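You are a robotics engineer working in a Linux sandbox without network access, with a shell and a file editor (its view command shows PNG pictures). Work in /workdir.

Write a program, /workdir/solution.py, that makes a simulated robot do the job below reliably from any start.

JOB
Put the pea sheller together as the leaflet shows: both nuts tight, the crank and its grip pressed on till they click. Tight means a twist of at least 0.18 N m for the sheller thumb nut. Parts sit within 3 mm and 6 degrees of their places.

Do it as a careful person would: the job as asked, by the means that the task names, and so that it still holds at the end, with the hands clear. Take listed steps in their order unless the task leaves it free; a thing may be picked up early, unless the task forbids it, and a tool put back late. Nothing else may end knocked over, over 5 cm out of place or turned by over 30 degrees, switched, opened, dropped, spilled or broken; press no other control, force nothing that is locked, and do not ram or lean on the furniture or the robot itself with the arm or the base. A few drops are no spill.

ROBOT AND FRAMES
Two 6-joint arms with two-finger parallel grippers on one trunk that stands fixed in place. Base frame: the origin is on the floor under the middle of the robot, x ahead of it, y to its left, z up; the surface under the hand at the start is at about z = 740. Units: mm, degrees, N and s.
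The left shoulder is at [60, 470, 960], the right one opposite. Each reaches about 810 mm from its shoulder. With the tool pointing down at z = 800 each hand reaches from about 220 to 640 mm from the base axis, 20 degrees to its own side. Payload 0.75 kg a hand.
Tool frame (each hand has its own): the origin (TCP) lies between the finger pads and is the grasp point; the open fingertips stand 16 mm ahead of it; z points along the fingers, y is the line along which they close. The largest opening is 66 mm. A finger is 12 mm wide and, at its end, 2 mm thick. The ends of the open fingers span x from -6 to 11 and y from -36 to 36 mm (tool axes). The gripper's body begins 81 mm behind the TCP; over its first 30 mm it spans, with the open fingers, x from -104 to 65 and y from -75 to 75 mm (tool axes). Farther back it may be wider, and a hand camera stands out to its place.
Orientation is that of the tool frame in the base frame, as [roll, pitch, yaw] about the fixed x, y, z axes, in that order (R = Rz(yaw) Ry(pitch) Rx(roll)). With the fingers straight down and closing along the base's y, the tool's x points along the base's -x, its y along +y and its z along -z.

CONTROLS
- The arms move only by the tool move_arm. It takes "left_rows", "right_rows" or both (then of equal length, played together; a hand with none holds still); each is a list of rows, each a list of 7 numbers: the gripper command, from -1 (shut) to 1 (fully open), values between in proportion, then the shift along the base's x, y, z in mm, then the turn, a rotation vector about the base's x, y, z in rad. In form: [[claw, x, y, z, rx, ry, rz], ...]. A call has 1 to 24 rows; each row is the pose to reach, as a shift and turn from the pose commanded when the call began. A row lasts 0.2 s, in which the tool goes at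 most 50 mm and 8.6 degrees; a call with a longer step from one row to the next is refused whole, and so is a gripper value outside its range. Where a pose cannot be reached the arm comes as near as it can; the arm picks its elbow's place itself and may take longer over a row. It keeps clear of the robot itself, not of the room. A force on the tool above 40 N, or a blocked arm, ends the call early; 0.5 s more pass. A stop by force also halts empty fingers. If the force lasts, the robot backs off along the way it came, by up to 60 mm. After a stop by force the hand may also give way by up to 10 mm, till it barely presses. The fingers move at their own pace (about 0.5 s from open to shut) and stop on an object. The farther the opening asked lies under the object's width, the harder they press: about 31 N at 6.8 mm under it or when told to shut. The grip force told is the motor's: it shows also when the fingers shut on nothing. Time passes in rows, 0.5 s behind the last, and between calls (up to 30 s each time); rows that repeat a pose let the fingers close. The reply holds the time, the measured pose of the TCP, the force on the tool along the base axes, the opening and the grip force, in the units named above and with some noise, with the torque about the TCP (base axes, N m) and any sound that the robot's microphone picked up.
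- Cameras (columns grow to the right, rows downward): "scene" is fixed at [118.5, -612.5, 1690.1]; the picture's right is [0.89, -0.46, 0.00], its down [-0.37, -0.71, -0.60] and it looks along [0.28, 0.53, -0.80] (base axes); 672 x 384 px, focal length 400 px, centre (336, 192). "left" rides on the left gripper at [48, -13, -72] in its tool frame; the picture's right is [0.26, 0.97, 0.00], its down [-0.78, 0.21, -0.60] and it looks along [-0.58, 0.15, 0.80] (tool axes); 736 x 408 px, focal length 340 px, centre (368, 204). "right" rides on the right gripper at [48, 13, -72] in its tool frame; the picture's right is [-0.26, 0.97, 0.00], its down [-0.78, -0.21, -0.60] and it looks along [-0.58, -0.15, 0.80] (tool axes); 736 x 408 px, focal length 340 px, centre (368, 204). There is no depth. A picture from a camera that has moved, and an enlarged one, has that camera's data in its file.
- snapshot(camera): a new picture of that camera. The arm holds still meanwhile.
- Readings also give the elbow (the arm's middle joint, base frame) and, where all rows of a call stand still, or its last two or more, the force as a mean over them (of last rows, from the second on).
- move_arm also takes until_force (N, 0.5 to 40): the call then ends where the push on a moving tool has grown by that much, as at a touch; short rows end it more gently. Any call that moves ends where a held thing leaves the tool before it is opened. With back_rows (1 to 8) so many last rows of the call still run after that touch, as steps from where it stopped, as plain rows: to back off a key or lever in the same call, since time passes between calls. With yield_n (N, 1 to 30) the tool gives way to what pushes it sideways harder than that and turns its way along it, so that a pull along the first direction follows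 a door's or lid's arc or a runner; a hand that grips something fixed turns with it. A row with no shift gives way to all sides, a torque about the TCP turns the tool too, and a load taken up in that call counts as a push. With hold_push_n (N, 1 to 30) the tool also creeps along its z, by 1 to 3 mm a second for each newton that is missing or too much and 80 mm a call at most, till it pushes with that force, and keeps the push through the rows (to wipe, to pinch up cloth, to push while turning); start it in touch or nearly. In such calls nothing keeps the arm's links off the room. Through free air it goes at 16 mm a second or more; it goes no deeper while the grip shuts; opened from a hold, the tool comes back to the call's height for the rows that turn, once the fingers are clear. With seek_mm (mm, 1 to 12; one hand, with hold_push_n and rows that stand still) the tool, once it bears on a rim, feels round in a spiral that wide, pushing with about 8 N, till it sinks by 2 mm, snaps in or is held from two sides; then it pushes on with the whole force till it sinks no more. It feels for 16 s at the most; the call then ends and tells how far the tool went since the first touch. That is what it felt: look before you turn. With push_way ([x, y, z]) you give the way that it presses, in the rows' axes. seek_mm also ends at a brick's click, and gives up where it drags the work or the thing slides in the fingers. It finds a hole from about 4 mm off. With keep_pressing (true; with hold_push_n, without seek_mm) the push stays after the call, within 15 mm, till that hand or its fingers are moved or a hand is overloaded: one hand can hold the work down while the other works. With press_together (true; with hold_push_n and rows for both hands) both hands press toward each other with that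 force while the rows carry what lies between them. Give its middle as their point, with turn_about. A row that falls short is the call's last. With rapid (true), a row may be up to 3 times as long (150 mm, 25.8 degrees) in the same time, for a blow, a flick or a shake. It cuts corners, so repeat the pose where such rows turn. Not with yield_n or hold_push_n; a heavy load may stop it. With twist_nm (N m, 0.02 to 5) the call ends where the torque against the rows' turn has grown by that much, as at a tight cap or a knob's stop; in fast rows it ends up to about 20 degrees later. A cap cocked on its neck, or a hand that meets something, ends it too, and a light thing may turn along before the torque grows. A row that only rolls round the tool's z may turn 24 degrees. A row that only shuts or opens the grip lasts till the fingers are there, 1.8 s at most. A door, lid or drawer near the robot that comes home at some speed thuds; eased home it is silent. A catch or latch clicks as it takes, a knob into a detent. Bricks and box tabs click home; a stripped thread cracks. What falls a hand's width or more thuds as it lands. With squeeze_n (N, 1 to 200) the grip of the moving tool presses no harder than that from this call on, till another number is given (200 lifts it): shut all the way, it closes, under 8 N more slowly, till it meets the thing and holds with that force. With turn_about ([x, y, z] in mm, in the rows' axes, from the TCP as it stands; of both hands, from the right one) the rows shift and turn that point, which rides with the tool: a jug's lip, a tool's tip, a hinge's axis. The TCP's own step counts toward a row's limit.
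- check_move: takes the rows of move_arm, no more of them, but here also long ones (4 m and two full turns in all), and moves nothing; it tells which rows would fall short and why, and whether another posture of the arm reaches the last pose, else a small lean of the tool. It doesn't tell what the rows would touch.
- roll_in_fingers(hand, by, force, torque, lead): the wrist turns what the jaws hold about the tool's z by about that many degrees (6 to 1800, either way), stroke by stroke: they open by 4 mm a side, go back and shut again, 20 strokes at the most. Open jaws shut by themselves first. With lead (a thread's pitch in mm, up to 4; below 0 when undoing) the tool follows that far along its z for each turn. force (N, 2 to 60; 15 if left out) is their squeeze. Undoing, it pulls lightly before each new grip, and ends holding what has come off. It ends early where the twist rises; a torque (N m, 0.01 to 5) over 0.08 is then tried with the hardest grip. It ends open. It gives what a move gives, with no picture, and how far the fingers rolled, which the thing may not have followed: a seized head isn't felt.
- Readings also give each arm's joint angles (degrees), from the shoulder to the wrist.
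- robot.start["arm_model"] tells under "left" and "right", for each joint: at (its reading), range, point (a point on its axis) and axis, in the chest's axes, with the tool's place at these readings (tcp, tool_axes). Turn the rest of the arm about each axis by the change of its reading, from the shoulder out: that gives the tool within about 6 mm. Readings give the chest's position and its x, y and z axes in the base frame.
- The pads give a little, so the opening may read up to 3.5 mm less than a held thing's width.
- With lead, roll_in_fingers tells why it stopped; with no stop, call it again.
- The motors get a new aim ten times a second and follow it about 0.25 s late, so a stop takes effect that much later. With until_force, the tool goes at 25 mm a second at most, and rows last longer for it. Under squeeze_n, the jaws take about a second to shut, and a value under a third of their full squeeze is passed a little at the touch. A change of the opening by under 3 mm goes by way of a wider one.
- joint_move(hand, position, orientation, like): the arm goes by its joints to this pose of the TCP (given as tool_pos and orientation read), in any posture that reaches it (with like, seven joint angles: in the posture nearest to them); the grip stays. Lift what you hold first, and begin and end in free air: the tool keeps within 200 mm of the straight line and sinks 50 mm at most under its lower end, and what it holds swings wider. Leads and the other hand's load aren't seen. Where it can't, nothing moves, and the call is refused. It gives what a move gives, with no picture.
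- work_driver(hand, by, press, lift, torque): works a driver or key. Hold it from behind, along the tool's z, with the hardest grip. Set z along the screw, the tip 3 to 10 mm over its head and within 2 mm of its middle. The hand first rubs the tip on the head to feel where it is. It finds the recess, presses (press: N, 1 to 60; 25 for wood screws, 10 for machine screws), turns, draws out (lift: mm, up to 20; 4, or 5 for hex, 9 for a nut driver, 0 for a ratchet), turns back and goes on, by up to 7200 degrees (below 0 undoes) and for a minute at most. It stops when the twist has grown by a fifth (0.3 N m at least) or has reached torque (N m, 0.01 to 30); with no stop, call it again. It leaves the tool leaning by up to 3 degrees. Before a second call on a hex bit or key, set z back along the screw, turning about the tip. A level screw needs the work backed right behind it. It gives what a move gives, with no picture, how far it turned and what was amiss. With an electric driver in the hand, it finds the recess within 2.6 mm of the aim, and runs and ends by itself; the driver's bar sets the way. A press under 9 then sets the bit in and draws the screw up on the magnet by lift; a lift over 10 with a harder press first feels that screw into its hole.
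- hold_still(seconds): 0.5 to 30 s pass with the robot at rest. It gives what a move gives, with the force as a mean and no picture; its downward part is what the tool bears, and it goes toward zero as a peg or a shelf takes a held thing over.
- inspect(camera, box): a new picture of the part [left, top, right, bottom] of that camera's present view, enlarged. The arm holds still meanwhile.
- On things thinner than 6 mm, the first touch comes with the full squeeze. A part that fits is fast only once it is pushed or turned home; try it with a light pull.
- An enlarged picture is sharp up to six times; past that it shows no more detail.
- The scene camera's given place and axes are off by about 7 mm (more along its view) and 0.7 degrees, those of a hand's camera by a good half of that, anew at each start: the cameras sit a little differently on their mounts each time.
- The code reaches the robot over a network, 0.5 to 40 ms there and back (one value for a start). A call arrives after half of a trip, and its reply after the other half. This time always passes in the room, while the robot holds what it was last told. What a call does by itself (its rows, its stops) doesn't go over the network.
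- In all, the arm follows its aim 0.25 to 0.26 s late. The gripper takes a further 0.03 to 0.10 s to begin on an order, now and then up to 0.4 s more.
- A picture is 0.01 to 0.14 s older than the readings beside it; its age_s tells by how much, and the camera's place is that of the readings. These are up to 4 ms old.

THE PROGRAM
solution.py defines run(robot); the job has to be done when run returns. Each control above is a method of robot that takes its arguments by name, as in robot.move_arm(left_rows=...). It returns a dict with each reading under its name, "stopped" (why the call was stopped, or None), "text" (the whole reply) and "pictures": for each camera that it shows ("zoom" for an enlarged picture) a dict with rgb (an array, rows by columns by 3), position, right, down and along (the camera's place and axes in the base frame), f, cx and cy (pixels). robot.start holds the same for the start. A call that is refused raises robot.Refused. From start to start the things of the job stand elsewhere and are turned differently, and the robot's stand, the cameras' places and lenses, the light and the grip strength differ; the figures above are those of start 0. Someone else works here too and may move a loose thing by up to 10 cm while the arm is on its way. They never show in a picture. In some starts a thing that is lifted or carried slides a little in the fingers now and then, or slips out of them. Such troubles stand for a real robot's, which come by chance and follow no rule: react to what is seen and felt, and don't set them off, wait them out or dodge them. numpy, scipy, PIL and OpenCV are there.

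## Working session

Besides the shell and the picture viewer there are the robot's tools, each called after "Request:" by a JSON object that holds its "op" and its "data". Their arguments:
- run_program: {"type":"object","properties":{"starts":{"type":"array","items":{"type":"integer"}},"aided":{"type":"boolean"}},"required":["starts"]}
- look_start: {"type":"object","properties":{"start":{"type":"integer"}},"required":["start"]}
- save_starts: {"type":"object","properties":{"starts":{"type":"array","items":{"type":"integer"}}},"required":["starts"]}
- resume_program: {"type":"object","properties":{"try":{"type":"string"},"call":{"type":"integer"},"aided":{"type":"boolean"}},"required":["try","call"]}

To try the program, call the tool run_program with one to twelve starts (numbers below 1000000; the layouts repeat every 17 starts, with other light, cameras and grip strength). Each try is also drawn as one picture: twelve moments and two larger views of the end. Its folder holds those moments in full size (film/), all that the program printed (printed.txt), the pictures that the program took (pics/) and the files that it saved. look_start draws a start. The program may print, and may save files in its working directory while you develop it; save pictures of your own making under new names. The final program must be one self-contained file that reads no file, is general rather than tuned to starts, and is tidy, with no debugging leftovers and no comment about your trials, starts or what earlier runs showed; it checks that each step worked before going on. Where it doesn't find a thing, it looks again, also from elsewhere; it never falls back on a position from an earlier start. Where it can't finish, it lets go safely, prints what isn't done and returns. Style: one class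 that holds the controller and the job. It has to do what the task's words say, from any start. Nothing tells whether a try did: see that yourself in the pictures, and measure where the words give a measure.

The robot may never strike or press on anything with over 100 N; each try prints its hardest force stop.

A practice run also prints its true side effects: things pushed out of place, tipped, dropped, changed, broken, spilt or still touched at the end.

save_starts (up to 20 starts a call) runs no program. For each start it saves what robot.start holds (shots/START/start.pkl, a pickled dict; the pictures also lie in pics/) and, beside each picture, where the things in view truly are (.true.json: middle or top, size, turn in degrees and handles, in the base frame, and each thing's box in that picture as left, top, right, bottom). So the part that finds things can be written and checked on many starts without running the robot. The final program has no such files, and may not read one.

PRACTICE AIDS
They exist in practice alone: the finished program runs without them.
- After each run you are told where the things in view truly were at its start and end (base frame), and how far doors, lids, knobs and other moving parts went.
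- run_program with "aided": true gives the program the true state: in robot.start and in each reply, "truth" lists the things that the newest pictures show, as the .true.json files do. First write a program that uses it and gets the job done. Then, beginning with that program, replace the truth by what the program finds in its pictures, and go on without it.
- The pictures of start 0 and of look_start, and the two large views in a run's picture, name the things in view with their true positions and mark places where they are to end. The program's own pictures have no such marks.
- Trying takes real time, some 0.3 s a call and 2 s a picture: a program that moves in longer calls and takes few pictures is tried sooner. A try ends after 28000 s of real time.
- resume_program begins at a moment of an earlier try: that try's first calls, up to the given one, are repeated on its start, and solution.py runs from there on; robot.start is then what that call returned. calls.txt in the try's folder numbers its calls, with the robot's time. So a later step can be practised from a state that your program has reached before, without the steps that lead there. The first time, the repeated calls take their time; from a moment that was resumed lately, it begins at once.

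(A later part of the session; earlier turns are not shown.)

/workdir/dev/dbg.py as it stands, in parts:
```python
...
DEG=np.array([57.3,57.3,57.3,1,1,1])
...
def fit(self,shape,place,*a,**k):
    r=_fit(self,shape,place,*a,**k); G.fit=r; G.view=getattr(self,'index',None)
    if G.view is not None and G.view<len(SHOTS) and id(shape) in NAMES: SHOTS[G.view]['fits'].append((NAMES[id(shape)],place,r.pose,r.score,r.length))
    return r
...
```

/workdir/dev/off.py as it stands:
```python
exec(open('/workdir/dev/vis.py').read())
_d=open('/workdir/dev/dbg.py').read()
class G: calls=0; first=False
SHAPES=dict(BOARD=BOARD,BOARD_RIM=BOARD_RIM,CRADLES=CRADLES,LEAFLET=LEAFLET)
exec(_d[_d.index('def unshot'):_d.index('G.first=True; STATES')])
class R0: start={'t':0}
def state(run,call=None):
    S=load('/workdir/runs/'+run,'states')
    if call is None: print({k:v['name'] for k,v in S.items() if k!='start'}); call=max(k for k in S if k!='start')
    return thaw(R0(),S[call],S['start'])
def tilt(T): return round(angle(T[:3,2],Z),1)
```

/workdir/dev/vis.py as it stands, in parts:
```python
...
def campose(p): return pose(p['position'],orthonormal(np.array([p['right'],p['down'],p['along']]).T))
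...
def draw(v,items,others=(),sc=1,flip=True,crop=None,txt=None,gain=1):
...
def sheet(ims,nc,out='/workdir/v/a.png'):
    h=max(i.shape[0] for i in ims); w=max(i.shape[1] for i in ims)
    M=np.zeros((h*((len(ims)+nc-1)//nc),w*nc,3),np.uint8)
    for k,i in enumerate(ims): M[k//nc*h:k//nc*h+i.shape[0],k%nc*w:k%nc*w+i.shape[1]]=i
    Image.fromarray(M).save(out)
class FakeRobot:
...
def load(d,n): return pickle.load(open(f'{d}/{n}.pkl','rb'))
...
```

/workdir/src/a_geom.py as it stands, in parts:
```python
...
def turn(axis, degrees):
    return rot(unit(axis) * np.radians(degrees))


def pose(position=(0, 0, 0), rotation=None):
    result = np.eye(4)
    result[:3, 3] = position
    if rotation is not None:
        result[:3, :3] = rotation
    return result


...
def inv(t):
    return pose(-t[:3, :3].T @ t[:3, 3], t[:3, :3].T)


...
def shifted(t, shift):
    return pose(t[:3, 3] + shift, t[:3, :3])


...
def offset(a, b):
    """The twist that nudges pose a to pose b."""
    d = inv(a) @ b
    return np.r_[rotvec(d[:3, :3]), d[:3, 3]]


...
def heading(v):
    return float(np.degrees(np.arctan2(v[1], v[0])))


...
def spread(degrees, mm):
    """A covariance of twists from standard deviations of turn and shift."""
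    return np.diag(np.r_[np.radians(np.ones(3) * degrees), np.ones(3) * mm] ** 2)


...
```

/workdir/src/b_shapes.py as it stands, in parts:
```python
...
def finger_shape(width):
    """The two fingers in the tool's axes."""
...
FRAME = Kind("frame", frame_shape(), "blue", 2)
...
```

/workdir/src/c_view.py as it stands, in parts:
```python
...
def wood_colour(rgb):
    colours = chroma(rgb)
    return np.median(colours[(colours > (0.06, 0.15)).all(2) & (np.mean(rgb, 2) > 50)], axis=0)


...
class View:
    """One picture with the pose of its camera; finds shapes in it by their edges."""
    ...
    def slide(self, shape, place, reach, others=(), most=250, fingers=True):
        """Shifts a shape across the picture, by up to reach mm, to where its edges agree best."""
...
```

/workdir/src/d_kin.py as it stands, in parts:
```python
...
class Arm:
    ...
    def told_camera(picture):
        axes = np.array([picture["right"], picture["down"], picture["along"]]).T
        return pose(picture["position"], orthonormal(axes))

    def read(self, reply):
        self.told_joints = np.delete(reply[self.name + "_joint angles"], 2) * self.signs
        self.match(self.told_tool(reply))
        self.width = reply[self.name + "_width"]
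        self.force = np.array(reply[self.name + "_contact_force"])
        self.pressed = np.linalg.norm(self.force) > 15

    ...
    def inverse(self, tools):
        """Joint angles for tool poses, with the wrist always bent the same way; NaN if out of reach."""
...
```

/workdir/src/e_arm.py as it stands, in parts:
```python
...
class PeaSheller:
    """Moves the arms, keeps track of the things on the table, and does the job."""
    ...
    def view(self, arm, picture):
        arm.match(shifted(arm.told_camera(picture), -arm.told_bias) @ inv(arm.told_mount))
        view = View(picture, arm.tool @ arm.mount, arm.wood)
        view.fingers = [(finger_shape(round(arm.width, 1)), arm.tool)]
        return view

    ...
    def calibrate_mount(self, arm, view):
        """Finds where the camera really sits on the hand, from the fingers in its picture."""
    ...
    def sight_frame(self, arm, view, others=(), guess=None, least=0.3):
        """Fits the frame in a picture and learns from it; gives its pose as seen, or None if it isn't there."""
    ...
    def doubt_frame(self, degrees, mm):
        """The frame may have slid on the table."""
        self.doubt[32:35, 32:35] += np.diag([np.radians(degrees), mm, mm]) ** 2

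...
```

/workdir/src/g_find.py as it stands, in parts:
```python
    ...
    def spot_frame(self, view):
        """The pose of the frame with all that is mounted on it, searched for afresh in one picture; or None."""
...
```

Request:
{"op": "run_program", "data": {"starts": [71,73,74,75,79,84,85,86,87,93,99,100], "aided": false}}

```text
start 71: the program ran to its end; ended at 1498 s after 1146 calls; force stops 0; side effects: none; picture: runs/036_start71/film.png
truly, at the start (base frame, mm): sheller frame middle [535.0, 75.0, 822.0], turned -90.0 degrees; bronze bearing fork middle [565.0, 185.0, 755.0], turned 4.0 degrees; black pressure block middle [426.0, 338.0, 761.0], turned -77.0 degrees; roller spring middle [326.0, 208.0, 749.0], turned -88.0 degrees; tin pod guide middle [362.0, -70.0, 761.0], turned 85.0 degrees; bronze bearing fork middle [677.0, 386.0, 764.0], turned 162.0 degrees; black pressure block middle [316.0, 289.0, 752.0], turned -154.0 degrees; roller spring middle [469.0, 197.0, 749.0], turned -142.0 degrees; tin pod guide middle [597.0, -334.0, 763.0], turned -90.0 degrees; white pea catcher middle [346.0, -385.0, 762.0], turned 124.0 degrees; yellow hull catcher middle [468.0, -155.0, 764.0], turned -90.0 degrees; green drive roller middle [615.0, 378.0, 766.0], turned -180.0 degrees; cream top roller middle [550.0, 390.0, 766.0], turned -180.0 degrees; blue bridge plate middle [457.0, -362.0, 761.0], turned 77.0 degrees; sheller thumb nut middle [349.0, 160.0, 748.0], turned -27.0 degrees; sheller thumb nut middle [348.0, 104.0, 748.0], turned 61.0 degrees
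truly, at the end (base frame, mm): sheller frame middle [385.0, 111.0, 822.0], turned -95.0 degrees; black pressure block middle [380.0, 50.0, 861.0], turned -95.0 degrees; tin pod guide middle [344.0, 114.0, 824.0], turned 85.0 degrees; bronze bearing fork middle [381.0, 50.0, 824.0], turned 85.0 degrees; tin pod guide middle [427.0, 107.0, 824.0], turned -95.0 degrees; white pea catcher middle [322.0, 117.0, 767.0], turned -95.0 degrees; yellow hull catcher middle [450.0, 104.0, 767.0], turned 85.0 degrees; green drive roller middle [385.0, 100.0, 813.0], turned 175.0 degrees; cream top roller middle [386.0, 112.0, 843.0], turned 175.0 degrees; blue bridge plate middle [387.0, 111.0, 893.0], turned -95.0 degrees; sheller thumb nut middle [400.0, 48.0, 897.0], turned -63.0 degrees; sheller thumb nut middle [411.0, 171.0, 897.0], turned 131.0 degrees; sheller crank middle [379.0, 16.0, 788.0], turned -4.0 degrees; black crank grip middle [379.0, 2.0, 761.0], turned 175.0 degrees; sheller roller board middle [498.0, 370.0, 759.0], turned -90.0 degrees; sheller guide board middle [500.0, -230.0, 759.0], turned -90.0 degrees
setback: the arm was stopped: stopped in row 8 (left hand): the held thing left the tool; the commanded pose is now the measured one
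setback: the pod guide has moved
The pea sheller is put together.

start 73: the program ran to its end; ended at 1356 s after 1103 calls; force stops 0; side effects: none; picture: runs/036_start73/film.png
truly, at the start (base frame, mm): sheller frame middle [514.0, 1.0, 822.0], turned -78.0 degrees; bronze bearing fork middle [311.0, 123.0, 764.0], turned 113.0 degrees; black pressure block middle [381.0, 287.0, 761.0], turned 11.0 degrees; roller spring middle [555.0, 205.0, 758.0], turned -173.0 degrees; tin pod guide middle [393.0, -190.0, 763.0], turned -60.0 degrees; bronze bearing fork middle [528.0, 155.0, 764.0], turned 1.0 degrees; black pressure block middle [371.0, 430.0, 761.0], turned -122.0 degrees; roller spring middle [393.0, 481.0, 749.0], turned -133.0 degrees; tin pod guide middle [565.0, -230.0, 763.0], turned -90.0 degrees; white pea catcher middle [405.0, -326.0, 764.0], turned 102.0 degrees; yellow hull catcher middle [319.0, 20.0, 755.0], turned -141.0 degrees; green drive roller middle [565.0, 328.0, 766.0], turned 179.0 degrees; cream top roller middle [500.0, 340.0, 766.0], turned 129.0 degrees; blue bridge plate middle [559.0, -423.0, 760.0], turned -92.0 degrees; sheller thumb nut middle [442.0, 298.0, 757.0], turned 67.0 degrees; sheller thumb nut middle [478.0, 132.0, 748.0], turned 57.0 degrees
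truly, at the end (base frame, mm): sheller frame middle [352.0, 89.0, 822.0], turned -91.0 degrees; tin pod guide middle [311.0, 90.0, 824.0], turned -91.0 degrees; bronze bearing fork middle [352.0, 27.0, 824.0], turned 89.0 degrees; black pressure block middle [352.0, 27.0, 861.0], turned 89.0 degrees; tin pod guide middle [395.0, 88.0, 824.0], turned -91.0 degrees; white pea catcher middle [289.0, 91.0, 767.0], turned 89.0 degrees; yellow hull catcher middle [417.0, 87.0, 767.0], turned 89.0 degrees; green drive roller middle [352.0, 78.0, 813.0], turned -1.0 degrees; cream top roller middle [353.0, 90.0, 843.0], turned 179.0 degrees; blue bridge plate middle [353.0, 88.0, 893.0], turned -91.0 degrees; sheller thumb nut middle [371.0, 26.0, 897.0], turned 24.0 degrees; sheller thumb nut middle [373.0, 150.0, 897.0], turned 98.0 degrees; sheller crank middle [352.0, -6.0, 788.0], turned -1.0 degrees; black crank grip middle [353.0, -20.0, 761.0], turned -1.0 degrees; sheller roller board middle [449.0, 320.0, 759.0], turned -90.0 degrees; sheller guide board middle [450.0, -280.0, 759.0], turned -90.0 degrees
setback: the arm was stopped: stopped in row 11 (right hand): the held thing left the tool; the commanded pose is now the measured one
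The pea sheller is put together.

start 74: the program ran to its end; ended at 1441 s after 1099 calls; force stops 0; side effects: none; picture: runs/036_start74/film.png
truly, at the start (base frame, mm): sheller frame middle [535.0, -25.0, 822.0], turned -90.0 degrees; bronze bearing fork middle [363.0, 260.0, 773.0], turned 15.0 degrees; black pressure block middle [375.0, 29.0, 752.0], turned 138.0 degrees; roller spring middle [394.0, -37.0, 749.0], turned -131.0 degrees; tin pod guide middle [340.0, -108.0, 754.0], turned 94.0 degrees; bronze bearing fork middle [305.0, 263.0, 764.0], turned -175.0 degrees; black pressure block middle [413.0, 418.0, 757.0], turned 43.0 degrees; roller spring middle [571.0, -139.0, 749.0], turned -115.0 degrees; tin pod guide middle [589.0, -232.0, 763.0], turned -46.0 degrees; white pea catcher middle [348.0, -312.0, 764.0], turned 51.0 degrees; yellow hull catcher middle [450.0, -184.0, 762.0], turned 88.0 degrees; green drive roller middle [615.0, 278.0, 766.0], turned 180.0 degrees; cream top roller middle [550.0, 290.0, 766.0], turned -170.0 degrees; blue bridge plate middle [542.0, -478.0, 760.0], turned 85.0 degrees; sheller thumb nut middle [511.0, 86.0, 748.0], turned -105.0 degrees; sheller thumb nut middle [348.0, 494.0, 748.0], turned 70.0 degrees
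truly, at the end (base frame, mm): sheller frame middle [378.0, 5.0, 822.0], turned -89.0 degrees; tin pod guide middle [336.0, 4.0, 824.0], turned -89.0 degrees; bronze bearing fork middle [379.0, -56.0, 824.0], turned -89.0 degrees; black pressure block middle [379.0, -56.0, 861.0], turned -89.0 degrees; tin pod guide middle [420.0, 6.0, 824.0], turned -90.0 degrees; white pea catcher middle [315.0, 6.0, 767.0], turned 91.0 degrees; yellow hull catcher middle [442.0, 7.0, 767.0], turned 91.0 degrees; green drive roller middle [378.0, -5.0, 813.0], turned -179.0 degrees; blue bridge plate middle [379.0, 6.0, 893.0], turned -89.0 degrees; sheller thumb nut middle [397.0, 67.0, 897.0], turned -101.0 degrees; sheller thumb nut middle [399.0, -57.0, 897.0], turned 131.0 degrees; sheller crank middle [380.0, -90.0, 788.0], turned 1.0 degrees; black crank grip middle [382.0, -104.0, 761.0], turned 1.0 degrees; sheller guide board middle [500.0, -330.0, 759.0], turned -90.0 degrees; sheller roller board middle [498.0, 270.0, 759.0], turned -90.0 degrees
setback: as it is held, the crank can't be set down there
The pea sheller is put together.

start 75: the program ran to its end; ended at 1394 s after 1025 calls; force stops 0; side effects: none; picture: runs/036_start75/film.png
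truly, at the start (base frame, mm): sheller frame middle [559.0, -6.0, 822.0], turned 91.0 degrees; bronze bearing fork middle [633.0, 474.0, 764.0], turned -72.0 degrees; black pressure block middle [625.0, 119.0, 755.0], turned 60.0 degrees; roller spring middle [443.0, 348.0, 758.0], turned -38.0 degrees; tin pod guide middle [563.0, -138.0, 754.0], turned -10.0 degrees; bronze bearing fork middle [384.0, 326.0, 773.0], turned -20.0 degrees; black pressure block middle [480.0, 111.0, 752.0], turned 120.0 degrees; roller spring middle [404.0, 7.0, 749.0], turned 132.0 degrees; tin pod guide middle [573.0, -306.0, 763.0], turned 85.0 degrees; white pea catcher middle [365.0, -206.0, 764.0], turned -118.0 degrees; yellow hull catcher middle [468.0, -255.0, 764.0], turned -90.0 degrees; green drive roller middle [615.0, 278.0, 766.0], turned -171.0 degrees; cream top roller middle [550.0, 290.0, 766.0], turned -161.0 degrees; blue bridge plate middle [541.0, -453.0, 761.0], turned 0.0 degrees; sheller thumb nut middle [384.0, 92.0, 748.0], turned -126.0 degrees; sheller thumb nut middle [459.0, 420.0, 748.0], turned 105.0 degrees
truly, at the end (base frame, mm): sheller frame middle [380.0, -18.0, 822.0], turned 91.0 degrees; bronze bearing fork middle [379.0, 44.0, 824.0], turned -89.0 degrees; black pressure block middle [378.0, 43.0, 861.0], turned 91.0 degrees; tin pod guide middle [421.0, -18.0, 824.0], turned -89.0 degrees; bronze bearing fork middle [381.0, -81.0, 824.0], turned -89.0 degrees; tin pod guide middle [338.0, -19.0, 824.0], turned 91.0 degrees; white pea catcher middle [445.0, -16.0, 767.0], turned -89.0 degrees; yellow hull catcher middle [315.0, -19.0, 767.0], turned -89.0 degrees; green drive roller middle [379.0, -7.0, 813.0], turned 1.0 degrees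; blue bridge plate middle [378.0, -19.0, 893.0], turned 91.0 degrees; sheller thumb nut middle [361.0, -80.0, 897.0], turned -70.0 degrees; sheller thumb nut middle [359.0, 44.0, 897.0], turned -108.0 degrees; sheller crank middle [379.0, 77.0, 788.0], turned 1.0 degrees; black crank grip middle [381.0, 91.0, 761.0], turned 1.0 degrees; sheller guide board middle [500.0, -330.0, 759.0], turned -90.0 degrees; sheller roller board middle [498.0, 271.0, 759.0], turned -90.0 degrees
setback: the bearing fork has left the fingers
setback: the arm was stopped: stopped in row 2 (left hand): the held thing left the tool; the commanded pose is now the measured one
The pea sheller is put together.

start 79: the program ran to its end; ended at 1230 s after 992 calls; force stops 0; side effects: none; picture: runs/036_start79/film.png
truly, at the start (base frame, mm): sheller frame middle [535.0, 25.0, 822.0], turned -90.0 degrees; bronze bearing fork middle [431.0, 202.0, 773.0], turned 63.0 degrees; black pressure block middle [326.0, 214.0, 757.0], turned 111.0 degrees; roller spring middle [361.0, 108.0, 749.0], turned -167.0 degrees; tin pod guide middle [620.0, -212.0, 763.0], turned 109.0 degrees; bronze bearing fork middle [373.0, 363.0, 773.0], turned 53.0 degrees; black pressure block middle [446.0, 480.0, 752.0], turned -52.0 degrees; roller spring middle [509.0, -88.0, 749.0], turned -58.0 degrees; tin pod guide middle [347.0, -350.0, 763.0], turned 91.0 degrees; white pea catcher middle [382.0, -205.0, 764.0], turned -90.0 degrees; yellow hull catcher middle [363.0, -61.0, 755.0], turned -124.0 degrees; green drive roller middle [615.0, 328.0, 766.0], turned 163.0 degrees; cream top roller middle [550.0, 340.0, 766.0], turned 177.0 degrees; blue bridge plate middle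 [562.0, -371.0, 761.0], turned 0.0 degrees; sheller thumb nut middle [522.0, 234.0, 757.0], turned 3.0 degrees; sheller thumb nut middle [559.0, 142.0, 748.0], turned 61.0 degrees
truly, at the end (base frame, mm): sheller frame middle [380.0, 10.0, 822.0], turned -88.0 degrees; tin pod guide middle [422.0, 12.0, 824.0], turned 92.0 degrees; bronze bearing fork middle [383.0, -52.0, 824.0], turned -88.0 degrees; black pressure block middle [382.0, -52.0, 861.0], turned 92.0 degrees; tin pod guide middle [338.0, 9.0, 824.0], turned 92.0 degrees; white pea catcher middle [317.0, 8.0, 767.0], turned -88.0 degrees; yellow hull catcher middle [445.0, 14.0, 767.0], turned -88.0 degrees; green drive roller middle [381.0, 0.0, 813.0], turned -178.0 degrees; cream top roller middle [380.0, 11.0, 843.0], turned -178.0 degrees; blue bridge plate middle [381.0, 10.0, 893.0], turned -88.0 degrees; sheller thumb nut middle [402.0, -51.0, 897.0], turned -81.0 degrees; sheller thumb nut middle [398.0, 73.0, 897.0], turned -52.0 degrees; sheller crank middle [385.0, -84.0, 788.0], turned 3.0 degrees; black crank grip middle [387.0, -99.0, 761.0], turned -178.0 degrees; sheller roller board middle [500.0, 320.0, 759.0], turned -90.0 degrees; sheller guide board middle [500.0, -280.0, 759.0], turned -90.0 degrees
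The pea sheller is put together.

start 84: the program ran to its end; ended at 1242 s after 915 calls; force stops 0; side effects: none; picture: runs/036_start84/film.png
truly, at the start (base frame, mm): sheller frame middle [501.0, -26.0, 822.0], turned -93.0 degrees; bronze bearing fork middle [304.0, 264.0, 773.0], turned -1.0 degrees; black pressure block middle [303.0, 441.0, 752.0], turned 138.0 degrees; roller spring middle [382.0, 350.0, 758.0], turned -180.0 degrees; tin pod guide middle [569.0, -472.0, 763.0], turned -75.0 degrees; bronze bearing fork middle [482.0, 157.0, 773.0], turned 92.0 degrees; black pressure block middle [414.0, 313.0, 761.0], turned 88.0 degrees; roller spring middle [424.0, 101.0, 749.0], turned -174.0 degrees; tin pod guide middle [565.0, -280.0, 763.0], turned -90.0 degrees; white pea catcher middle [307.0, -40.0, 755.0], turned -112.0 degrees; yellow hull catcher middle [457.0, -415.0, 764.0], turned -31.0 degrees; green drive roller middle [565.0, 278.0, 766.0], turned 163.0 degrees; cream top roller middle [500.0, 290.0, 766.0], turned 121.0 degrees; blue bridge plate middle [528.0, -155.0, 752.0], turned -2.0 degrees; sheller thumb nut middle [656.0, 273.0, 748.0], turned -147.0 degrees; sheller thumb nut middle [351.0, 98.0, 748.0], turned -139.0 degrees
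truly, at the end (base frame, mm): sheller frame middle [346.0, 39.0, 822.0], turned -92.0 degrees; bronze bearing fork middle [344.0, -23.0, 824.0], turned 89.0 degrees; black pressure block middle [344.0, -23.0, 861.0], turned -91.0 degrees; tin pod guide middle [388.0, 37.0, 824.0], turned -91.0 degrees; tin pod guide middle [304.0, 39.0, 824.0], turned 88.0 degrees; white pea catcher middle [282.0, 41.0, 767.0], turned -92.0 degrees; yellow hull catcher middle [409.0, 38.0, 767.0], turned -91.0 degrees; green drive roller middle [345.0, 28.0, 813.0], turned -1.0 degrees; blue bridge plate middle [348.0, 38.0, 893.0], turned -92.0 degrees; sheller thumb nut middle [364.0, -24.0, 897.0], turned 46.0 degrees; sheller thumb nut middle [367.0, 100.0, 897.0], turned -7.0 degrees; sheller crank middle [344.0, -56.0, 788.0], turned -1.0 degrees; black crank grip middle [344.0, -70.0, 761.0], turned 179.0 degrees; sheller guide board middle [450.0, -330.0, 759.0], turned -90.0 degrees; sheller roller board middle [447.0, 270.0, 759.0], turned -90.0 degrees
The pea sheller is put together.

start 85: the program ran to its end; ended at 1349 s after 1053 calls; force stops 0; side effects: none; picture: runs/036_start85/film.png
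truly, at the start (base frame, mm): sheller frame middle [366.0, 42.0, 822.0], turned 86.0 degrees; bronze bearing fork middle [443.0, 428.0, 773.0], turned -78.0 degrees; black pressure block middle [278.0, 320.0, 757.0], turned 76.0 degrees; roller spring middle [336.0, 244.0, 758.0], turned 102.0 degrees; tin pod guide middle [513.0, -118.0, 754.0], turned 3.0 degrees; bronze bearing fork middle [374.0, 163.0, 764.0], turned -1.0 degrees; black pressure block middle [519.0, 229.0, 761.0], turned -68.0 degrees; roller spring middle [349.0, 510.0, 749.0], turned -177.0 degrees; tin pod guide middle [565.0, -230.0, 763.0], turned -90.0 degrees; white pea catcher middle [319.0, -194.0, 764.0], turned 77.0 degrees; yellow hull catcher middle [557.0, 61.0, 755.0], turned 71.0 degrees; green drive roller middle [565.0, 328.0, 766.0], turned -176.0 degrees; cream top roller middle [500.0, 340.0, 766.0], turned -167.0 degrees; blue bridge plate middle [475.0, -442.0, 759.0], turned 62.0 degrees; sheller thumb nut middle [494.0, 170.0, 753.0], turned -76.0 degrees; sheller thumb nut middle [469.0, 234.0, 757.0], turned -173.0 degrees
truly, at the end (base frame, mm): sheller frame middle [349.0, 30.0, 822.0], turned 91.0 degrees; bronze bearing fork middle [348.0, 91.0, 824.0], turned 90.0 degrees; black pressure block middle [348.0, 92.0, 861.0], turned -89.0 degrees; tin pod guide middle [390.0, 30.0, 824.0], turned -89.0 degrees; bronze bearing fork middle [350.0, -33.0, 824.0], turned 91.0 degrees; black pressure block middle [349.0, -33.0, 861.0], turned -89.0 degrees; tin pod guide middle [307.0, 30.0, 824.0], turned -89.0 degrees; white pea catcher middle [412.0, 30.0, 767.0], turned 91.0 degrees; yellow hull catcher middle [285.0, 28.0, 767.0], turned -89.0 degrees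; green drive roller middle [349.0, 40.0, 813.0], turned -180.0 degrees; cream top roller middle [349.0, 29.0, 843.0], turned 1.0 degrees; blue bridge plate middle [348.0, 29.0, 893.0], turned 90.0 degrees; sheller thumb nut middle [328.0, 91.0, 897.0], turned -113.0 degrees; sheller thumb nut middle [329.0, -33.0, 897.0], turned -152.0 degrees; sheller crank middle [348.0, 124.0, 788.0], turned -1.0 degrees; black crank grip middle [348.0, 139.0, 761.0], turned -179.0 degrees
setback: the spring has moved
setback: the spring isn't where it was
The pea sheller is put together.

start 86: the program ran to its end; ended at 1228 s after 952 calls; force stops 0; side effects: none; picture: runs/036_start86/film.png
truly, at the start (base frame, mm): sheller frame middle [465.0, 137.0, 822.0], turned -75.0 degrees; bronze bearing fork middle [317.0, 511.0, 773.0], turned 15.0 degrees; black pressure block middle [495.0, 296.0, 761.0], turned 162.0 degrees; tin pod guide middle [495.0, -130.0, 763.0], turned -90.0 degrees; bronze bearing fork middle [275.0, 527.0, 764.0], turned 174.0 degrees; black pressure block middle [382.0, 330.0, 761.0], turned -171.0 degrees; roller spring middle [372.0, 399.0, 758.0], turned 140.0 degrees; tin pod guide middle [565.0, -130.0, 763.0], turned -90.0 degrees; white pea catcher middle [307.0, -169.0, 764.0], turned 80.0 degrees; yellow hull catcher middle [304.0, -62.0, 764.0], turned 172.0 degrees; green drive roller middle [565.0, 428.0, 766.0], turned -160.0 degrees; cream top roller middle [500.0, 440.0, 766.0], turned 129.0 degrees; blue bridge plate middle [480.0, -308.0, 761.0], turned 153.0 degrees; sheller thumb nut middle [447.0, 487.0, 757.0], turned -25.0 degrees; sheller thumb nut middle [689.0, 390.0, 748.0], turned -142.0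 degrees; sheller crank middle [323.0, -350.0, 754.0], turned 173.0 degrees
truly, at the end (base frame, mm): sheller frame middle [358.0, 116.0, 822.0], turned -85.0 degrees; bronze bearing fork middle [352.0, 178.0, 824.0], turned -85.0 degrees; black pressure block middle [364.0, 54.0, 861.0], turned 95.0 degrees; tin pod guide middle [317.0, 112.0, 824.0], turned -85.0 degrees; bronze bearing fork middle [364.0, 55.0, 824.0], turned 95.0 degrees; tin pod guide middle [399.0, 120.0, 824.0], turned -85.0 degrees; white pea catcher middle [294.0, 110.0, 767.0], turned 95.0 degrees; yellow hull catcher middle [422.0, 121.0, 767.0], turned 95.0 degrees; green drive roller middle [359.0, 105.0, 813.0], turned 5.0 degrees; cream top roller middle [358.0, 117.0, 843.0], turned 5.0 degrees; blue bridge plate middle [360.0, 115.0, 893.0], turned -85.0 degrees; sheller thumb nut middle [372.0, 179.0, 897.0], turned 38.0 degrees; sheller thumb nut middle [383.0, 56.0, 897.0], turned 51.0 degrees; sheller crank middle [368.0, 22.0, 788.0], turned 5.0 degrees; black crank grip middle [371.0, 8.0, 761.0], turned -175.0 degrees; sheller roller board middle [449.0, 420.0, 759.0], turned -90.0 degrees
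setback: the fingers didn't close on the pod guide as they should
setback: the pod guide isn't where it was
The pea sheller is put together.

start 87: the program ran to its end; ended at 1292 s after 943 calls; force stops 0; side effects: none; picture: runs/036_start87/film.png
truly, at the start (base frame, mm): sheller frame middle [554.0, 0.0, 822.0], turned -83.0 degrees; bronze bearing fork middle [392.0, 92.0, 764.0], turned 129.0 degrees; black pressure block middle [450.0, 418.0, 757.0], turned 129.0 degrees; roller spring middle [378.0, 420.0, 749.0], turned -97.0 degrees; tin pod guide middle [545.0, -280.0, 763.0], turned -90.0 degrees; bronze bearing fork middle [502.0, 423.0, 764.0], turned 65.0 degrees; black pressure block middle [344.0, 315.0, 761.0], turned -55.0 degrees; roller spring middle [353.0, -21.0, 749.0], turned -40.0 degrees; tin pod guide middle [616.0, -267.0, 763.0], turned -86.0 degrees; white pea catcher middle [343.0, -309.0, 764.0], turned -3.0 degrees; yellow hull catcher middle [468.0, -255.0, 764.0], turned -90.0 degrees; green drive roller middle [615.0, 278.0, 766.0], turned -174.0 degrees; cream top roller middle [550.0, 290.0, 766.0], turned -164.0 degrees; blue bridge plate middle [438.0, -482.0, 758.0], turned -178.0 degrees; sheller thumb nut middle [391.0, 178.0, 757.0], turned 119.0 degrees; sheller thumb nut middle [583.0, 394.0, 757.0], turned 169.0 degrees
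truly, at the end (base frame, mm): sheller frame middle [382.0, -3.0, 822.0], turned -89.0 degrees; black pressure block middle [383.0, -65.0, 861.0], turned 90.0 degrees; tin pod guide middle [341.0, -3.0, 824.0], turned 91.0 degrees; bronze bearing fork middle [383.0, -65.0, 824.0], turned -89.0 degrees; tin pod guide middle [424.0, -3.0, 824.0], turned -89.0 degrees; white pea catcher middle [319.0, -3.0, 767.0], turned 91.0 degrees; yellow hull catcher middle [446.0, -3.0, 767.0], turned -89.0 degrees; green drive roller middle [383.0, -14.0, 813.0], turned -179.0 degrees; blue bridge plate middle [383.0, -3.0, 893.0], turned -90.0 degrees; sheller thumb nut middle [401.0, 59.0, 897.0], turned -154.0 degrees; sheller thumb nut middle [403.0, -65.0, 897.0], turned 169.0 degrees; sheller crank middle [384.0, -98.0, 788.0], turned 1.0 degrees; black crank grip middle [385.0, -112.0, 761.0], turned 1.0 degrees; sheller guide board middle [500.0, -330.0, 759.0], turned -90.0 degrees; sheller roller board middle [498.0, 270.0, 759.0], turned -90.0 degrees
setback: the pressure block has moved
The pea sheller is put together.

start 93: the program ran to its end; ended at 1448 s after 1083 calls; force stops 0; side effects: none; picture: runs/036_start93/film.png
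truly, at the start (base frame, mm): sheller frame middle [445.0, -29.0, 822.0], turned -89.0 degrees; bronze bearing fork middle [348.0, 84.0, 764.0], turned -158.0 degrees; black pressure block middle [736.0, 279.0, 752.0], turned -151.0 degrees; roller spring middle [596.0, 119.0, 747.0], turned 4.0 degrees; tin pod guide middle [519.0, -521.0, 754.0], turned -9.0 degrees; bronze bearing fork middle [586.0, 443.0, 750.0], turned 61.0 degrees; black pressure block middle [494.0, 123.0, 757.0], turned -23.0 degrees; roller spring middle [307.0, 83.0, 749.0], turned -58.0 degrees; tin pod guide middle [523.0, -147.0, 754.0], turned 179.0 degrees; white pea catcher middle [358.0, -255.0, 764.0], turned 176.0 degrees; yellow hull catcher middle [463.0, -247.0, 764.0], turned -90.0 degrees; green drive roller middle [615.0, 278.0, 766.0], turned -179.0 degrees; cream top roller middle [550.0, 290.0, 766.0], turned -169.0 degrees; blue bridge plate middle [376.0, -415.0, 761.0], turned -86.0 degrees; sheller thumb nut middle [469.0, 285.0, 757.0], turned -46.0 degrees; sheller thumb nut middle [668.0, 90.0, 748.0], turned 5.0 degrees
truly, at the end (base frame, mm): sheller frame middle [382.0, 1.0, 822.0], turned -91.0 degrees; tin pod guide middle [424.0, 1.0, 824.0], turned -91.0 degrees; tin pod guide middle [340.0, 2.0, 824.0], turned 90.0 degrees; white pea catcher middle [317.0, 1.0, 767.0], turned -91.0 degrees; yellow hull catcher middle [446.0, 1.0, 767.0], turned -91.0 degrees; green drive roller middle [382.0, -9.0, 813.0], turned 180.0 degrees; blue bridge plate middle [383.0, 1.0, 893.0], turned -91.0 degrees; sheller thumb nut middle [402.0, 63.0, 897.0], turned -168.0 degrees; sheller thumb nut middle [401.0, -61.0, 897.0], turned -39.0 degrees; sheller crank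 middle [383.0, -93.0, 788.0], turned 0.0 degrees; black crank grip middle [384.0, -108.0, 761.0], turned 180.0 degrees; sheller guide board middle [495.0, -322.0, 759.0], turned -90.0 degrees; sheller roller board middle [498.0, 270.0, 759.0], turned -90.0 degrees
setback: the bearing fork has left the fingers
setback: the fingers met something on the way to the pressure block
The pea sheller is put together.

start 99: the program ran to its end; ended at 59 s after 39 calls; force stops 0; side effects: none; picture: runs/036_start99/film.png
truly, at the start (base frame, mm): sheller frame middle [512.0, 165.0, 822.0], turned 149.0 degrees; bronze bearing fork middle [408.0, 629.0, 764.0], turned 135.0 degrees; black pressure block middle [315.0, 348.0, 752.0], turned 103.0 degrees; roller spring middle [465.0, 317.0, 747.0], turned -171.0 degrees; tin pod guide middle [545.0, -80.0, 763.0], turned -90.0 degrees; bronze bearing fork middle [340.0, 213.0, 764.0], turned 121.0 degrees; black pressure block middle [470.0, 443.0, 761.0], turned -82.0 degrees; roller spring middle [333.0, 302.0, 749.0], turned 75.0 degrees; tin pod guide middle [615.0, -80.0, 763.0], turned -90.0 degrees; white pea catcher middle [362.0, -57.0, 764.0], turned -42.0 degrees; yellow hull catcher middle [468.0, -55.0, 764.0], turned -90.0 degrees; green drive roller middle [615.0, 478.0, 766.0], turned 178.0 degrees; cream top roller middle [550.0, 490.0, 766.0], turned -169.0 degrees; blue bridge plate middle [529.0, -286.0, 759.0], turned -66.0 degrees; sheller thumb nut middle [330.0, 562.0, 752.0], turned 64.0 degrees; sheller thumb nut middle [343.0, 430.0, 757.0], turned -2.0 degrees
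truly, at the end (base frame, mm): sheller frame middle [512.0, 165.0, 822.0], turned 149.0 degrees; bronze bearing fork middle [408.0, 629.0, 764.0], turned 135.0 degrees; black pressure block middle [315.0, 348.0, 752.0], turned 103.0 degrees; tin pod guide middle [545.0, -80.0, 763.0], turned -90.0 degrees; bronze bearing fork middle [340.0, 213.0, 764.0], turned 121.0 degrees; black pressure block middle [470.0, 443.0, 761.0], turned -82.0 degrees; tin pod guide middle [615.0, -80.0, 763.0], turned -90.0 degrees; white pea catcher middle [362.0, -57.0, 764.0], turned -42.0 degrees; yellow hull catcher middle [468.0, -55.0, 764.0], turned -90.0 degrees; green drive roller middle [615.0, 478.0, 766.0], turned 178.0 degrees; cream top roller middle [550.0, 490.0, 766.0], turned -169.0 degrees; blue bridge plate middle [529.0, -286.0, 759.0], turned -66.0 degrees; sheller thumb nut middle [330.0, 562.0, 752.0], turned 64.0 degrees; sheller thumb nut middle [343.0, 430.0, 757.0], turned -2.0 degrees; sheller crank middle [363.0, -313.0, 754.0], turned 168.0 degrees; black crank grip middle [612.0, -235.0, 769.0], turned -174.0 degrees
stopped: the right camera didn't see the frame well
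not done: white pea catcher, yellow hull catcher, bearing fork, bearing fork, green roller, cream roller, pressure block, pressure block, spring, spring, pod guide, pod guide, bridge, thumb nut, thumb nut, crank, crank grip

start 100: the program ran to its end; ended at 1340 s after 1068 calls; force stops 0; side effects: none; picture: runs/036_start100/film.png
truly, at the start (base frame, mm): sheller frame middle [368.0, 166.0, 822.0], turned -87.0 degrees; bronze bearing fork middle [265.0, 502.0, 764.0], turned 178.0 degrees; black pressure block middle [406.0, 412.0, 761.0], turned -5.0 degrees; roller spring middle [382.0, 519.0, 758.0], turned -119.0 degrees; tin pod guide middle [567.0, 119.0, 754.0], turned 126.0 degrees; bronze bearing fork middle [578.0, 600.0, 764.0], turned -149.0 degrees; black pressure block middle [291.0, 639.0, 752.0], turned -7.0 degrees; tin pod guide middle [565.0, -130.0, 763.0], turned -90.0 degrees; white pea catcher middle [319.0, 4.0, 755.0], turned -9.0 degrees; yellow hull catcher middle [418.0, -105.0, 764.0], turned -90.0 degrees; green drive roller middle [565.0, 428.0, 766.0], turned 172.0 degrees; cream top roller middle [500.0, 440.0, 766.0], turned 128.0 degrees; blue bridge plate middle [466.0, -369.0, 757.0], turned -118.0 degrees; sheller thumb nut middle [268.0, 443.0, 748.0], turned -40.0 degrees; sheller thumb nut middle [478.0, 312.0, 757.0], turned 60.0 degrees; sheller crank middle [267.0, -263.0, 754.0], turned 75.0 degrees
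truly, at the end (base frame, mm): sheller frame middle [368.0, 166.0, 822.0], turned -87.0 degrees; bronze bearing fork middle [364.0, 229.0, 824.0], turned -87.0 degrees; tin pod guide middle [326.0, 164.0, 824.0], turned 93.0 degrees; bronze bearing fork middle [371.0, 105.0, 824.0], turned -87.0 degrees; black pressure block middle [371.0, 105.0, 861.0], turned -87.0 degrees; tin pod guide middle [410.0, 168.0, 824.0], turned -87.0 degrees; white pea catcher middle [304.0, 162.0, 767.0], turned -87.0 degrees; yellow hull catcher middle [431.0, 169.0, 767.0], turned 93.0 degrees; green drive roller middle [368.0, 156.0, 813.0], turned 3.0 degrees; cream top roller middle [368.0, 168.0, 843.0], turned 3.0 degrees; blue bridge plate middle [369.0, 167.0, 893.0], turned -87.0 degrees; sheller thumb nut middle [391.0, 105.0, 897.0], turned 160.0 degrees; sheller thumb nut middle [384.0, 229.0, 897.0], turned -126.0 degrees; sheller crank middle [374.0, 72.0, 788.0], turned 3.0 degrees; black crank grip middle [377.0, 58.0, 761.0], turned 3.0 degrees; sheller roller board middle [447.0, 420.0, 759.0], turned -90.0 degrees
setback: the fingers met something on the way to the pod guide
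setback: the crank didn't click
The pea sheller is put together.
```

```bash
cd /workdir && ls runs/036_start99/pics && cat runs/036_start99/calls.txt | awk '{printf "%s:%s ",$1,$4}' && python3 - <<'EOF'
import glob
from PIL import Image, ImageDraw
fs=sorted(glob.glob('/workdir/runs/036_start99/pics/*.png'))
ims=[Image.open(f).convert('RGB').resize((368,204)).rotate(180) for f in fs]
M=Image.new('RGB',(368*4,204*((len(ims)+3)//4)))
for k,(f,i) in enumerate(zip(fs,ims)):
    ImageDraw.Draw(i).text((3,3),f.split('/')[-1],fill=(255,255,0)); M.paste(i,(k%4*368,k//4*204))
M.save('/workdir/v/a.png')
EOF
```

```text
000_left.json
000_left.png
000_right.json
000_right.png
000_scene.json
000_scene.png
003_left.json
003_left.png
006_left.json
006_left.png
009_left.json
009_left.png
011_left.json
011_left.png
014_left.json
014_left.png
016_left.json
016_left.png
019_left.json
019_left.png
021_left.json
021_left.png
022_zoom.json
022_zoom.png
025_left.json
025_left.png
026_zoom.json
026_zoom.png
030_right.json
030_right.png
033_right.json
033_right.png
035_right.json
035_right.png
038_right.json
038_right.png
040_right.json
040_right.png
042_right.json
042_right.png
044_right.json
044_right.png
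047_right.json
047_right.png
1:move_arm 2:move_arm 3:snapshot 4:move_arm 5:snapshot 6:move_arm 7:snapshot 8:move_arm 9:snapshot 10:move_arm 11:snapshot 12:move_arm 13:snapshot 14:move_arm 15:snapshot 16:move_arm 17:snapshot 18:inspect 19:move_arm 20:snapshot 21:inspect 22:move_arm 23:move_arm 24:snapshot 25:move_arm 26:snapshot 27:move_arm 28:snapshot 29:move_arm 30:snapshot 31:move_arm 32:snapshot 33:move_arm 34:snapshot 35:move_arm 36:snapshot 37:move_arm 38:snapshot 39:move_arm 
```

View /workdir/v/a.png

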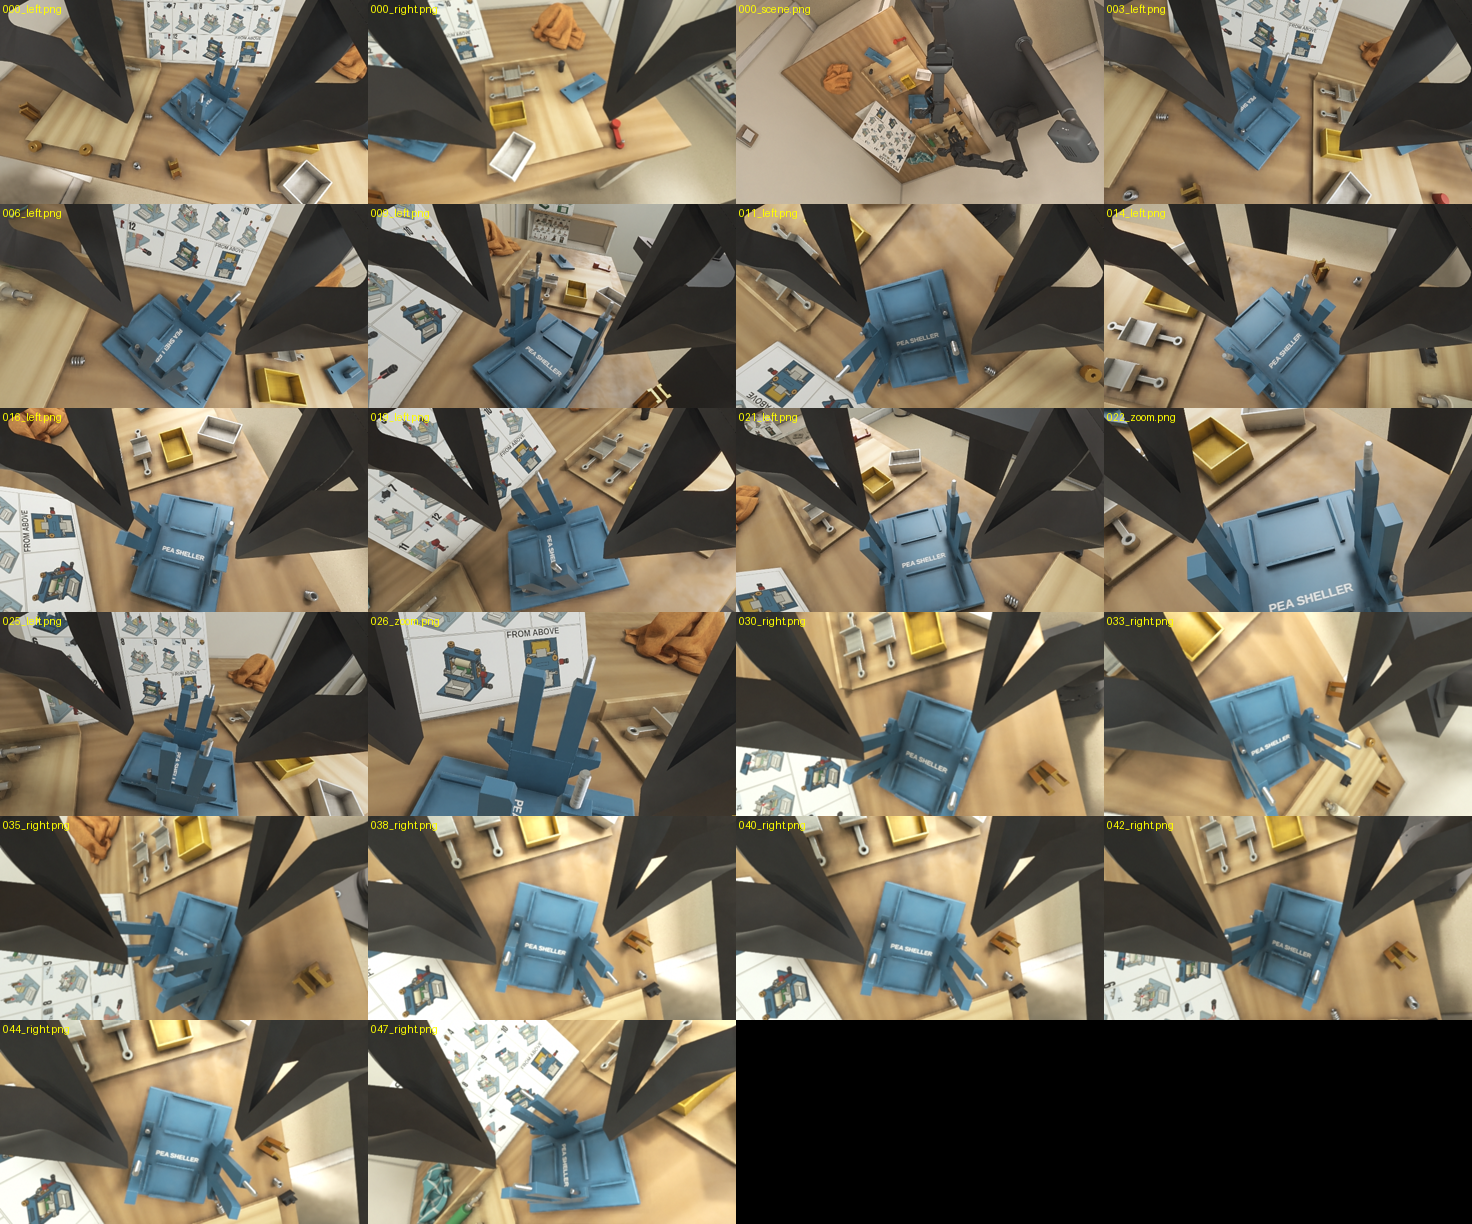

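```bash
cd /workdir && cat runs/036_start99/pics/030_right.json; cat > dev/t_99.py <<'EOF'
exec(open('/workdir/dev/off.py').read())
def pic(f):
    p=json.load(open(f[:-4]+'.json')); p['rgb']=np.array(Image.open(f).convert('RGB')); return p
d='/workdir/runs/036_start99/pics/'
j=state('034_start82',min(k for k in load('runs/034_start82','states') if k!='start')); j.things=[]
ims=[]
for f in sorted(glob.glob(d+'0*t.png'))[2:]:
    h=f.split('_')[-1][:-4]; p=pic(f); arm=j.arms[h=='right']
    v=View(p,campose(p),wood_colour(pic(d+'000_%s.png'%h)['rgb'])); v.fingers=[(finger_shape(66.0),v.camera@inv(arm.mount))]
    j.frame=pose((512,165,740),turn(Z,149)); seen=j.spot_frame(v)
    g=j.frame if seen is None else seen
    if seen is None: g=v.slide(FRAME.shape,g,40)[0]
    ft=v.fit(FRAME.shape,g,spread(3,15),(),None,9,18)
    print(f[-14:],seen is not None,'%.2f %.0f'%(ft.score,ft.length),ft.pose[:3,3]); ims.append(draw(v,[(FRAME.shape,ft.pose)],sc=0.5,txt=f[-14:]+' %.2f'%ft.score))
sheet(ims,4)
EOF
python3 dev/t_99.py
```

```text
{"position": [404.7, 106.7, 1052.3], "right": [0.9224, -0.2175, 0.3193], "down": [-0.2121, -0.9758, -0.0522], "along": [0.323, -0.0196, -0.9461], "f": 340.2, "cx": 368.0, "cy": 204.0, "age_s": 0.124}s/003_left.png True 0.59 2849 [517.16 173.36 733.4 ]
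s/006_left.png True 0.66 3415 [520.17 177.18 732.33]
s/009_left.png True 0.65 3188 [520.25 166.81 732.66]
s/011_left.png True 0.59 2968 [524.77 154.15 742.22]
s/014_left.png True 0.59 3050 [519.46 159.5  736.87]
s/016_left.png True 0.61 2898 [524.98 163.14 736.51]
s/019_left.png True 0.60 3286 [525.59 168.98 740.03]
s/021_left.png True 0.65 2893 [520.48 161.89 735.67]
s/025_left.png True 0.65 3176 [521.77 168.98 737.02]
/030_right.png True 0.50 2990 [508.03 178.31 745.89]
/033_right.png True 0.50 3260 [514.84 165.76 745.47]
/035_right.png True 0.51 3103 [509.25 173.09 747.71]
/038_right.png True 0.51 3402 [513.03 170.15 749.6 ]
/040_right.png True 0.53 3092 [512.92 168.62 743.77]
/042_right.png True 0.50 2861 [511.33 170.94 747.74]
/044_right.png True 0.51 3401 [511.9  169.19 746.48]
/047_right.png True 0.53 3224 [512.53 169.63 746.6 ]
```

Request:
{"op": "save_starts", "data": {"starts": [99]}}

```text
shots/99: start.pkl, pics/000_scene.true.json, pics/000_right.true.json, pics/000_left.true.json
```

```bash
cd /workdir && cat > dev/t_99b.py <<'EOF'
exec(open('/workdir/dev/off.py').read())
def pic(f):
    p=json.load(open(f[:-4]+'.json')); p['rgb']=np.array(Image.open(f).convert('RGB')); return p
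d='/workdir/runs/036_start99/pics/'
R=FakeRobot(99); j=PeaSheller(R); DEG=np.array([57.3]*3+[1]*3)
_fit=View.fit; LAST=[None]
def fit(self,*a,**k): LAST[0]=_fit(self,*a,**k); return LAST[0]
View.fit=fit
ims=[]
for arm in j.arms:
    m=arm.mount; R.start['pictures'][arm.name]['rgb']=pic(d+'000_%s.png'%arm.name)['rgb']
    v=j.view(arm,R.start['pictures'][arm.name]); j.calibrate_mount(arm,v); print(arm.name,'mount',offset(m,arm.mount)*DEG)
    v=j.view(arm,R.start['pictures'][arm.name]); ims.append(draw(v,v.fingers,sc=0.5))
n={}
for k,f in enumerate(sorted(glob.glob(d+'0*t.png'))[2:]):
    h=f.split('_')[-1][:-4]; p=pic(f); arm=j.arms[h=='right']
    arm.told_joints=arm.inverse(shifted(shifted(arm.told_camera(p),-arm.told_bias)@inv(arm.told_mount),arm.shoulder-arm.told_shoulder))
    v=j.view(arm,p); j0=j.frame
    seen=j.spot_frame(v)
    if k==0:
        j.frame=pose((*seen[:2,3],j.table),turn(Z,heading(seen[:3,0]))); j.doubt_frame(5,30); b=j.frame; r=j.sight_frame(arm,v,(),seen)
    else:
        b=j.frame; r=j.sight_frame(arm,v,guess=seen if not n.get(h) else None); n[h]=n.get(h,0)+(r is not None)
    print(f[-14:],r is not None,'%.2f'%LAST[0].score,'spot-belief',offset(b,seen)*DEG,'fit-belief',offset(b,LAST[0].pose)*DEG,'offs',arm.offsets)
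    ims.append(draw(v,[(FRAME.shape,LAST[0].pose)],sc=0.5,txt=f[-14:]+' %.2f'%LAST[0].score))
sheet(ims,4)
EOF
sleep 5; python3 dev/t_99b.py
```

```text
left mount [ 0.16  0.07 -0.25 -1.02  1.03 -4.88]
right mount [-0.15 -0.12  0.01  0.04 -1.62 -0.9 ]
s/003_left.png True 0.59 spot-belief [ 0.05 -0.    0.    0.    0.   -1.7 ] fit-belief [ 0.05  0.04  0.01 -0.07 -0.02 -1.62] offs [ 0.   -0.09 -0.14 -0.02  0.16 -0.08]
s/006_left.png True 0.58 spot-belief [ 0.8   0.32  0.17  1.9   4.88 -1.39] fit-belief [ 0.5  -0.21  0.11  2.51  4.31 -1.53] offs [ 0.07 -0.62  0.3  -0.37  1.19  1.24]
s/009_left.png False 0.40 spot-belief [-0.22  0.99 -0.97  0.91 -5.36  1.91] fit-belief [-0.83 -0.01 -0.14  1.15 -5.13  2.39] offs [ 0.07 -0.62  0.3  -0.37  1.19  1.24]
s/011_left.png False 0.39 spot-belief [ 0.34 -1.95 -0.93  9.82 -6.51 10.04] fit-belief [ 0.29 -2.49 -1.25 11.41 -5.63  6.39] offs [ 0.07 -0.62  0.3  -0.37  1.19  1.24]
s/014_left.png False 0.40 spot-belief [-0.08 -0.08  0.06  4.62 -6.05  5.92] fit-belief [-0.39 -0.93 -0.07  5.43 -6.59  0.52] offs [ 0.07 -0.62  0.3  -0.37  1.19  1.24]
s/016_left.png True 0.42 spot-belief [ 0.22 -0.51  0.75  4.84 -3.03  4.66] fit-belief [ 0.1  -0.99 -0.35  5.74 -1.97  0.98] offs [ 0.26 -0.48  0.02 -0.55  1.84  2.27]
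s/019_left.png False 0.38 spot-belief [ 0.45 -0.53  0.94  0.63  0.46  5.17] fit-belief [ 0.09 -0.1   0.18  0.7   0.66  0.54] offs [ 0.26 -0.48  0.02 -0.55  1.84  2.27]
s/021_left.png True 0.43 spot-belief [ 0.12  1.24 -0.39 -1.84 -3.39  3.89] fit-belief [-0.54  0.34 -0.04 -0.79 -3.76  1.61] offs [ 0.18 -0.2  -0.25 -0.41  1.51  2.3 ]
s/025_left.png True 0.53 spot-belief [-0.3   0.04  0.2  -0.17 -2.89  0.51] fit-belief [-0.24 -0.01 -0.13  0.14 -2.51  0.07] offs [ 0.41 -0.14 -0.28 -0.53  1.48  2.49]
/030_right.png True 0.48 spot-belief [ 1.26  1.15 -2.02 -7.92  5.35  5.32] fit-belief [ 1.31  1.23 -1.79 -8.26  5.09  5.96] offs [-0.45  0.06  0.23  0.42  0.9  -2.56]
/033_right.png True 0.40 spot-belief [ 0.48 -0.49 -1.32  9.82 -4.2   0.62] fit-belief [ 0.08 -0.58 -1.21  9.61 -3.59 -1.19] offs [-0.13  0.17 -0.54 -0.54  2.17 -1.2 ]
/035_right.png False 0.14 spot-belief [-0.47 -1.26 -0.84  9.73 -3.24  5.17] fit-belief [-0.42 -0.33 -0.49  3.8  -3.64 -0.13] offs [-0.13  0.17 -0.54 -0.54  2.17 -1.2 ]
/038_right.png False 0.30 spot-belief [-0.08  0.22  0.01  3.07 -4.14  3.33] fit-belief [-0.08 -0.09 -0.04  0.67 -1.27 -1.2 ] offs [-0.13  0.17 -0.54 -0.54  2.17 -1.2 ]
/040_right.png False 0.37 spot-belief [-0.63 -0.63  0.23  3.44 -5.2  -2.76] fit-belief [-0.34 -0.37 -0.04  2.73 -4.21 -2.94] offs [-0.13  0.17 -0.54 -0.54  2.17 -1.2 ]
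/042_right.png False 0.14 spot-belief [-0.48 -1.07 -0.11  7.42 -4.35  0.49] fit-belief [-0.38 -0.42 -0.33  3.96 -2.94 -0.15] offs [-0.13  0.17 -0.54 -0.54  2.17 -1.2 ]
/044_right.png False 0.30 spot-belief [-0.37  0.06  0.16  2.2  -5.13 -0.32] fit-belief [-0.19 -0.19  0.06  1.1  -3.15 -2.03] offs [-0.13  0.17 -0.54 -0.54  2.17 -1.2 ]
/047_right.png False 0.39 spot-belief [-0.58 -0.83  0.35  4.7  -5.15 -1.22] fit-belief [-0.63 -0.43 -0.52  4.36 -3.7  -1.2 ] offs [-0.13  0.17 -0.54 -0.54  2.17 -1.2 ]
```

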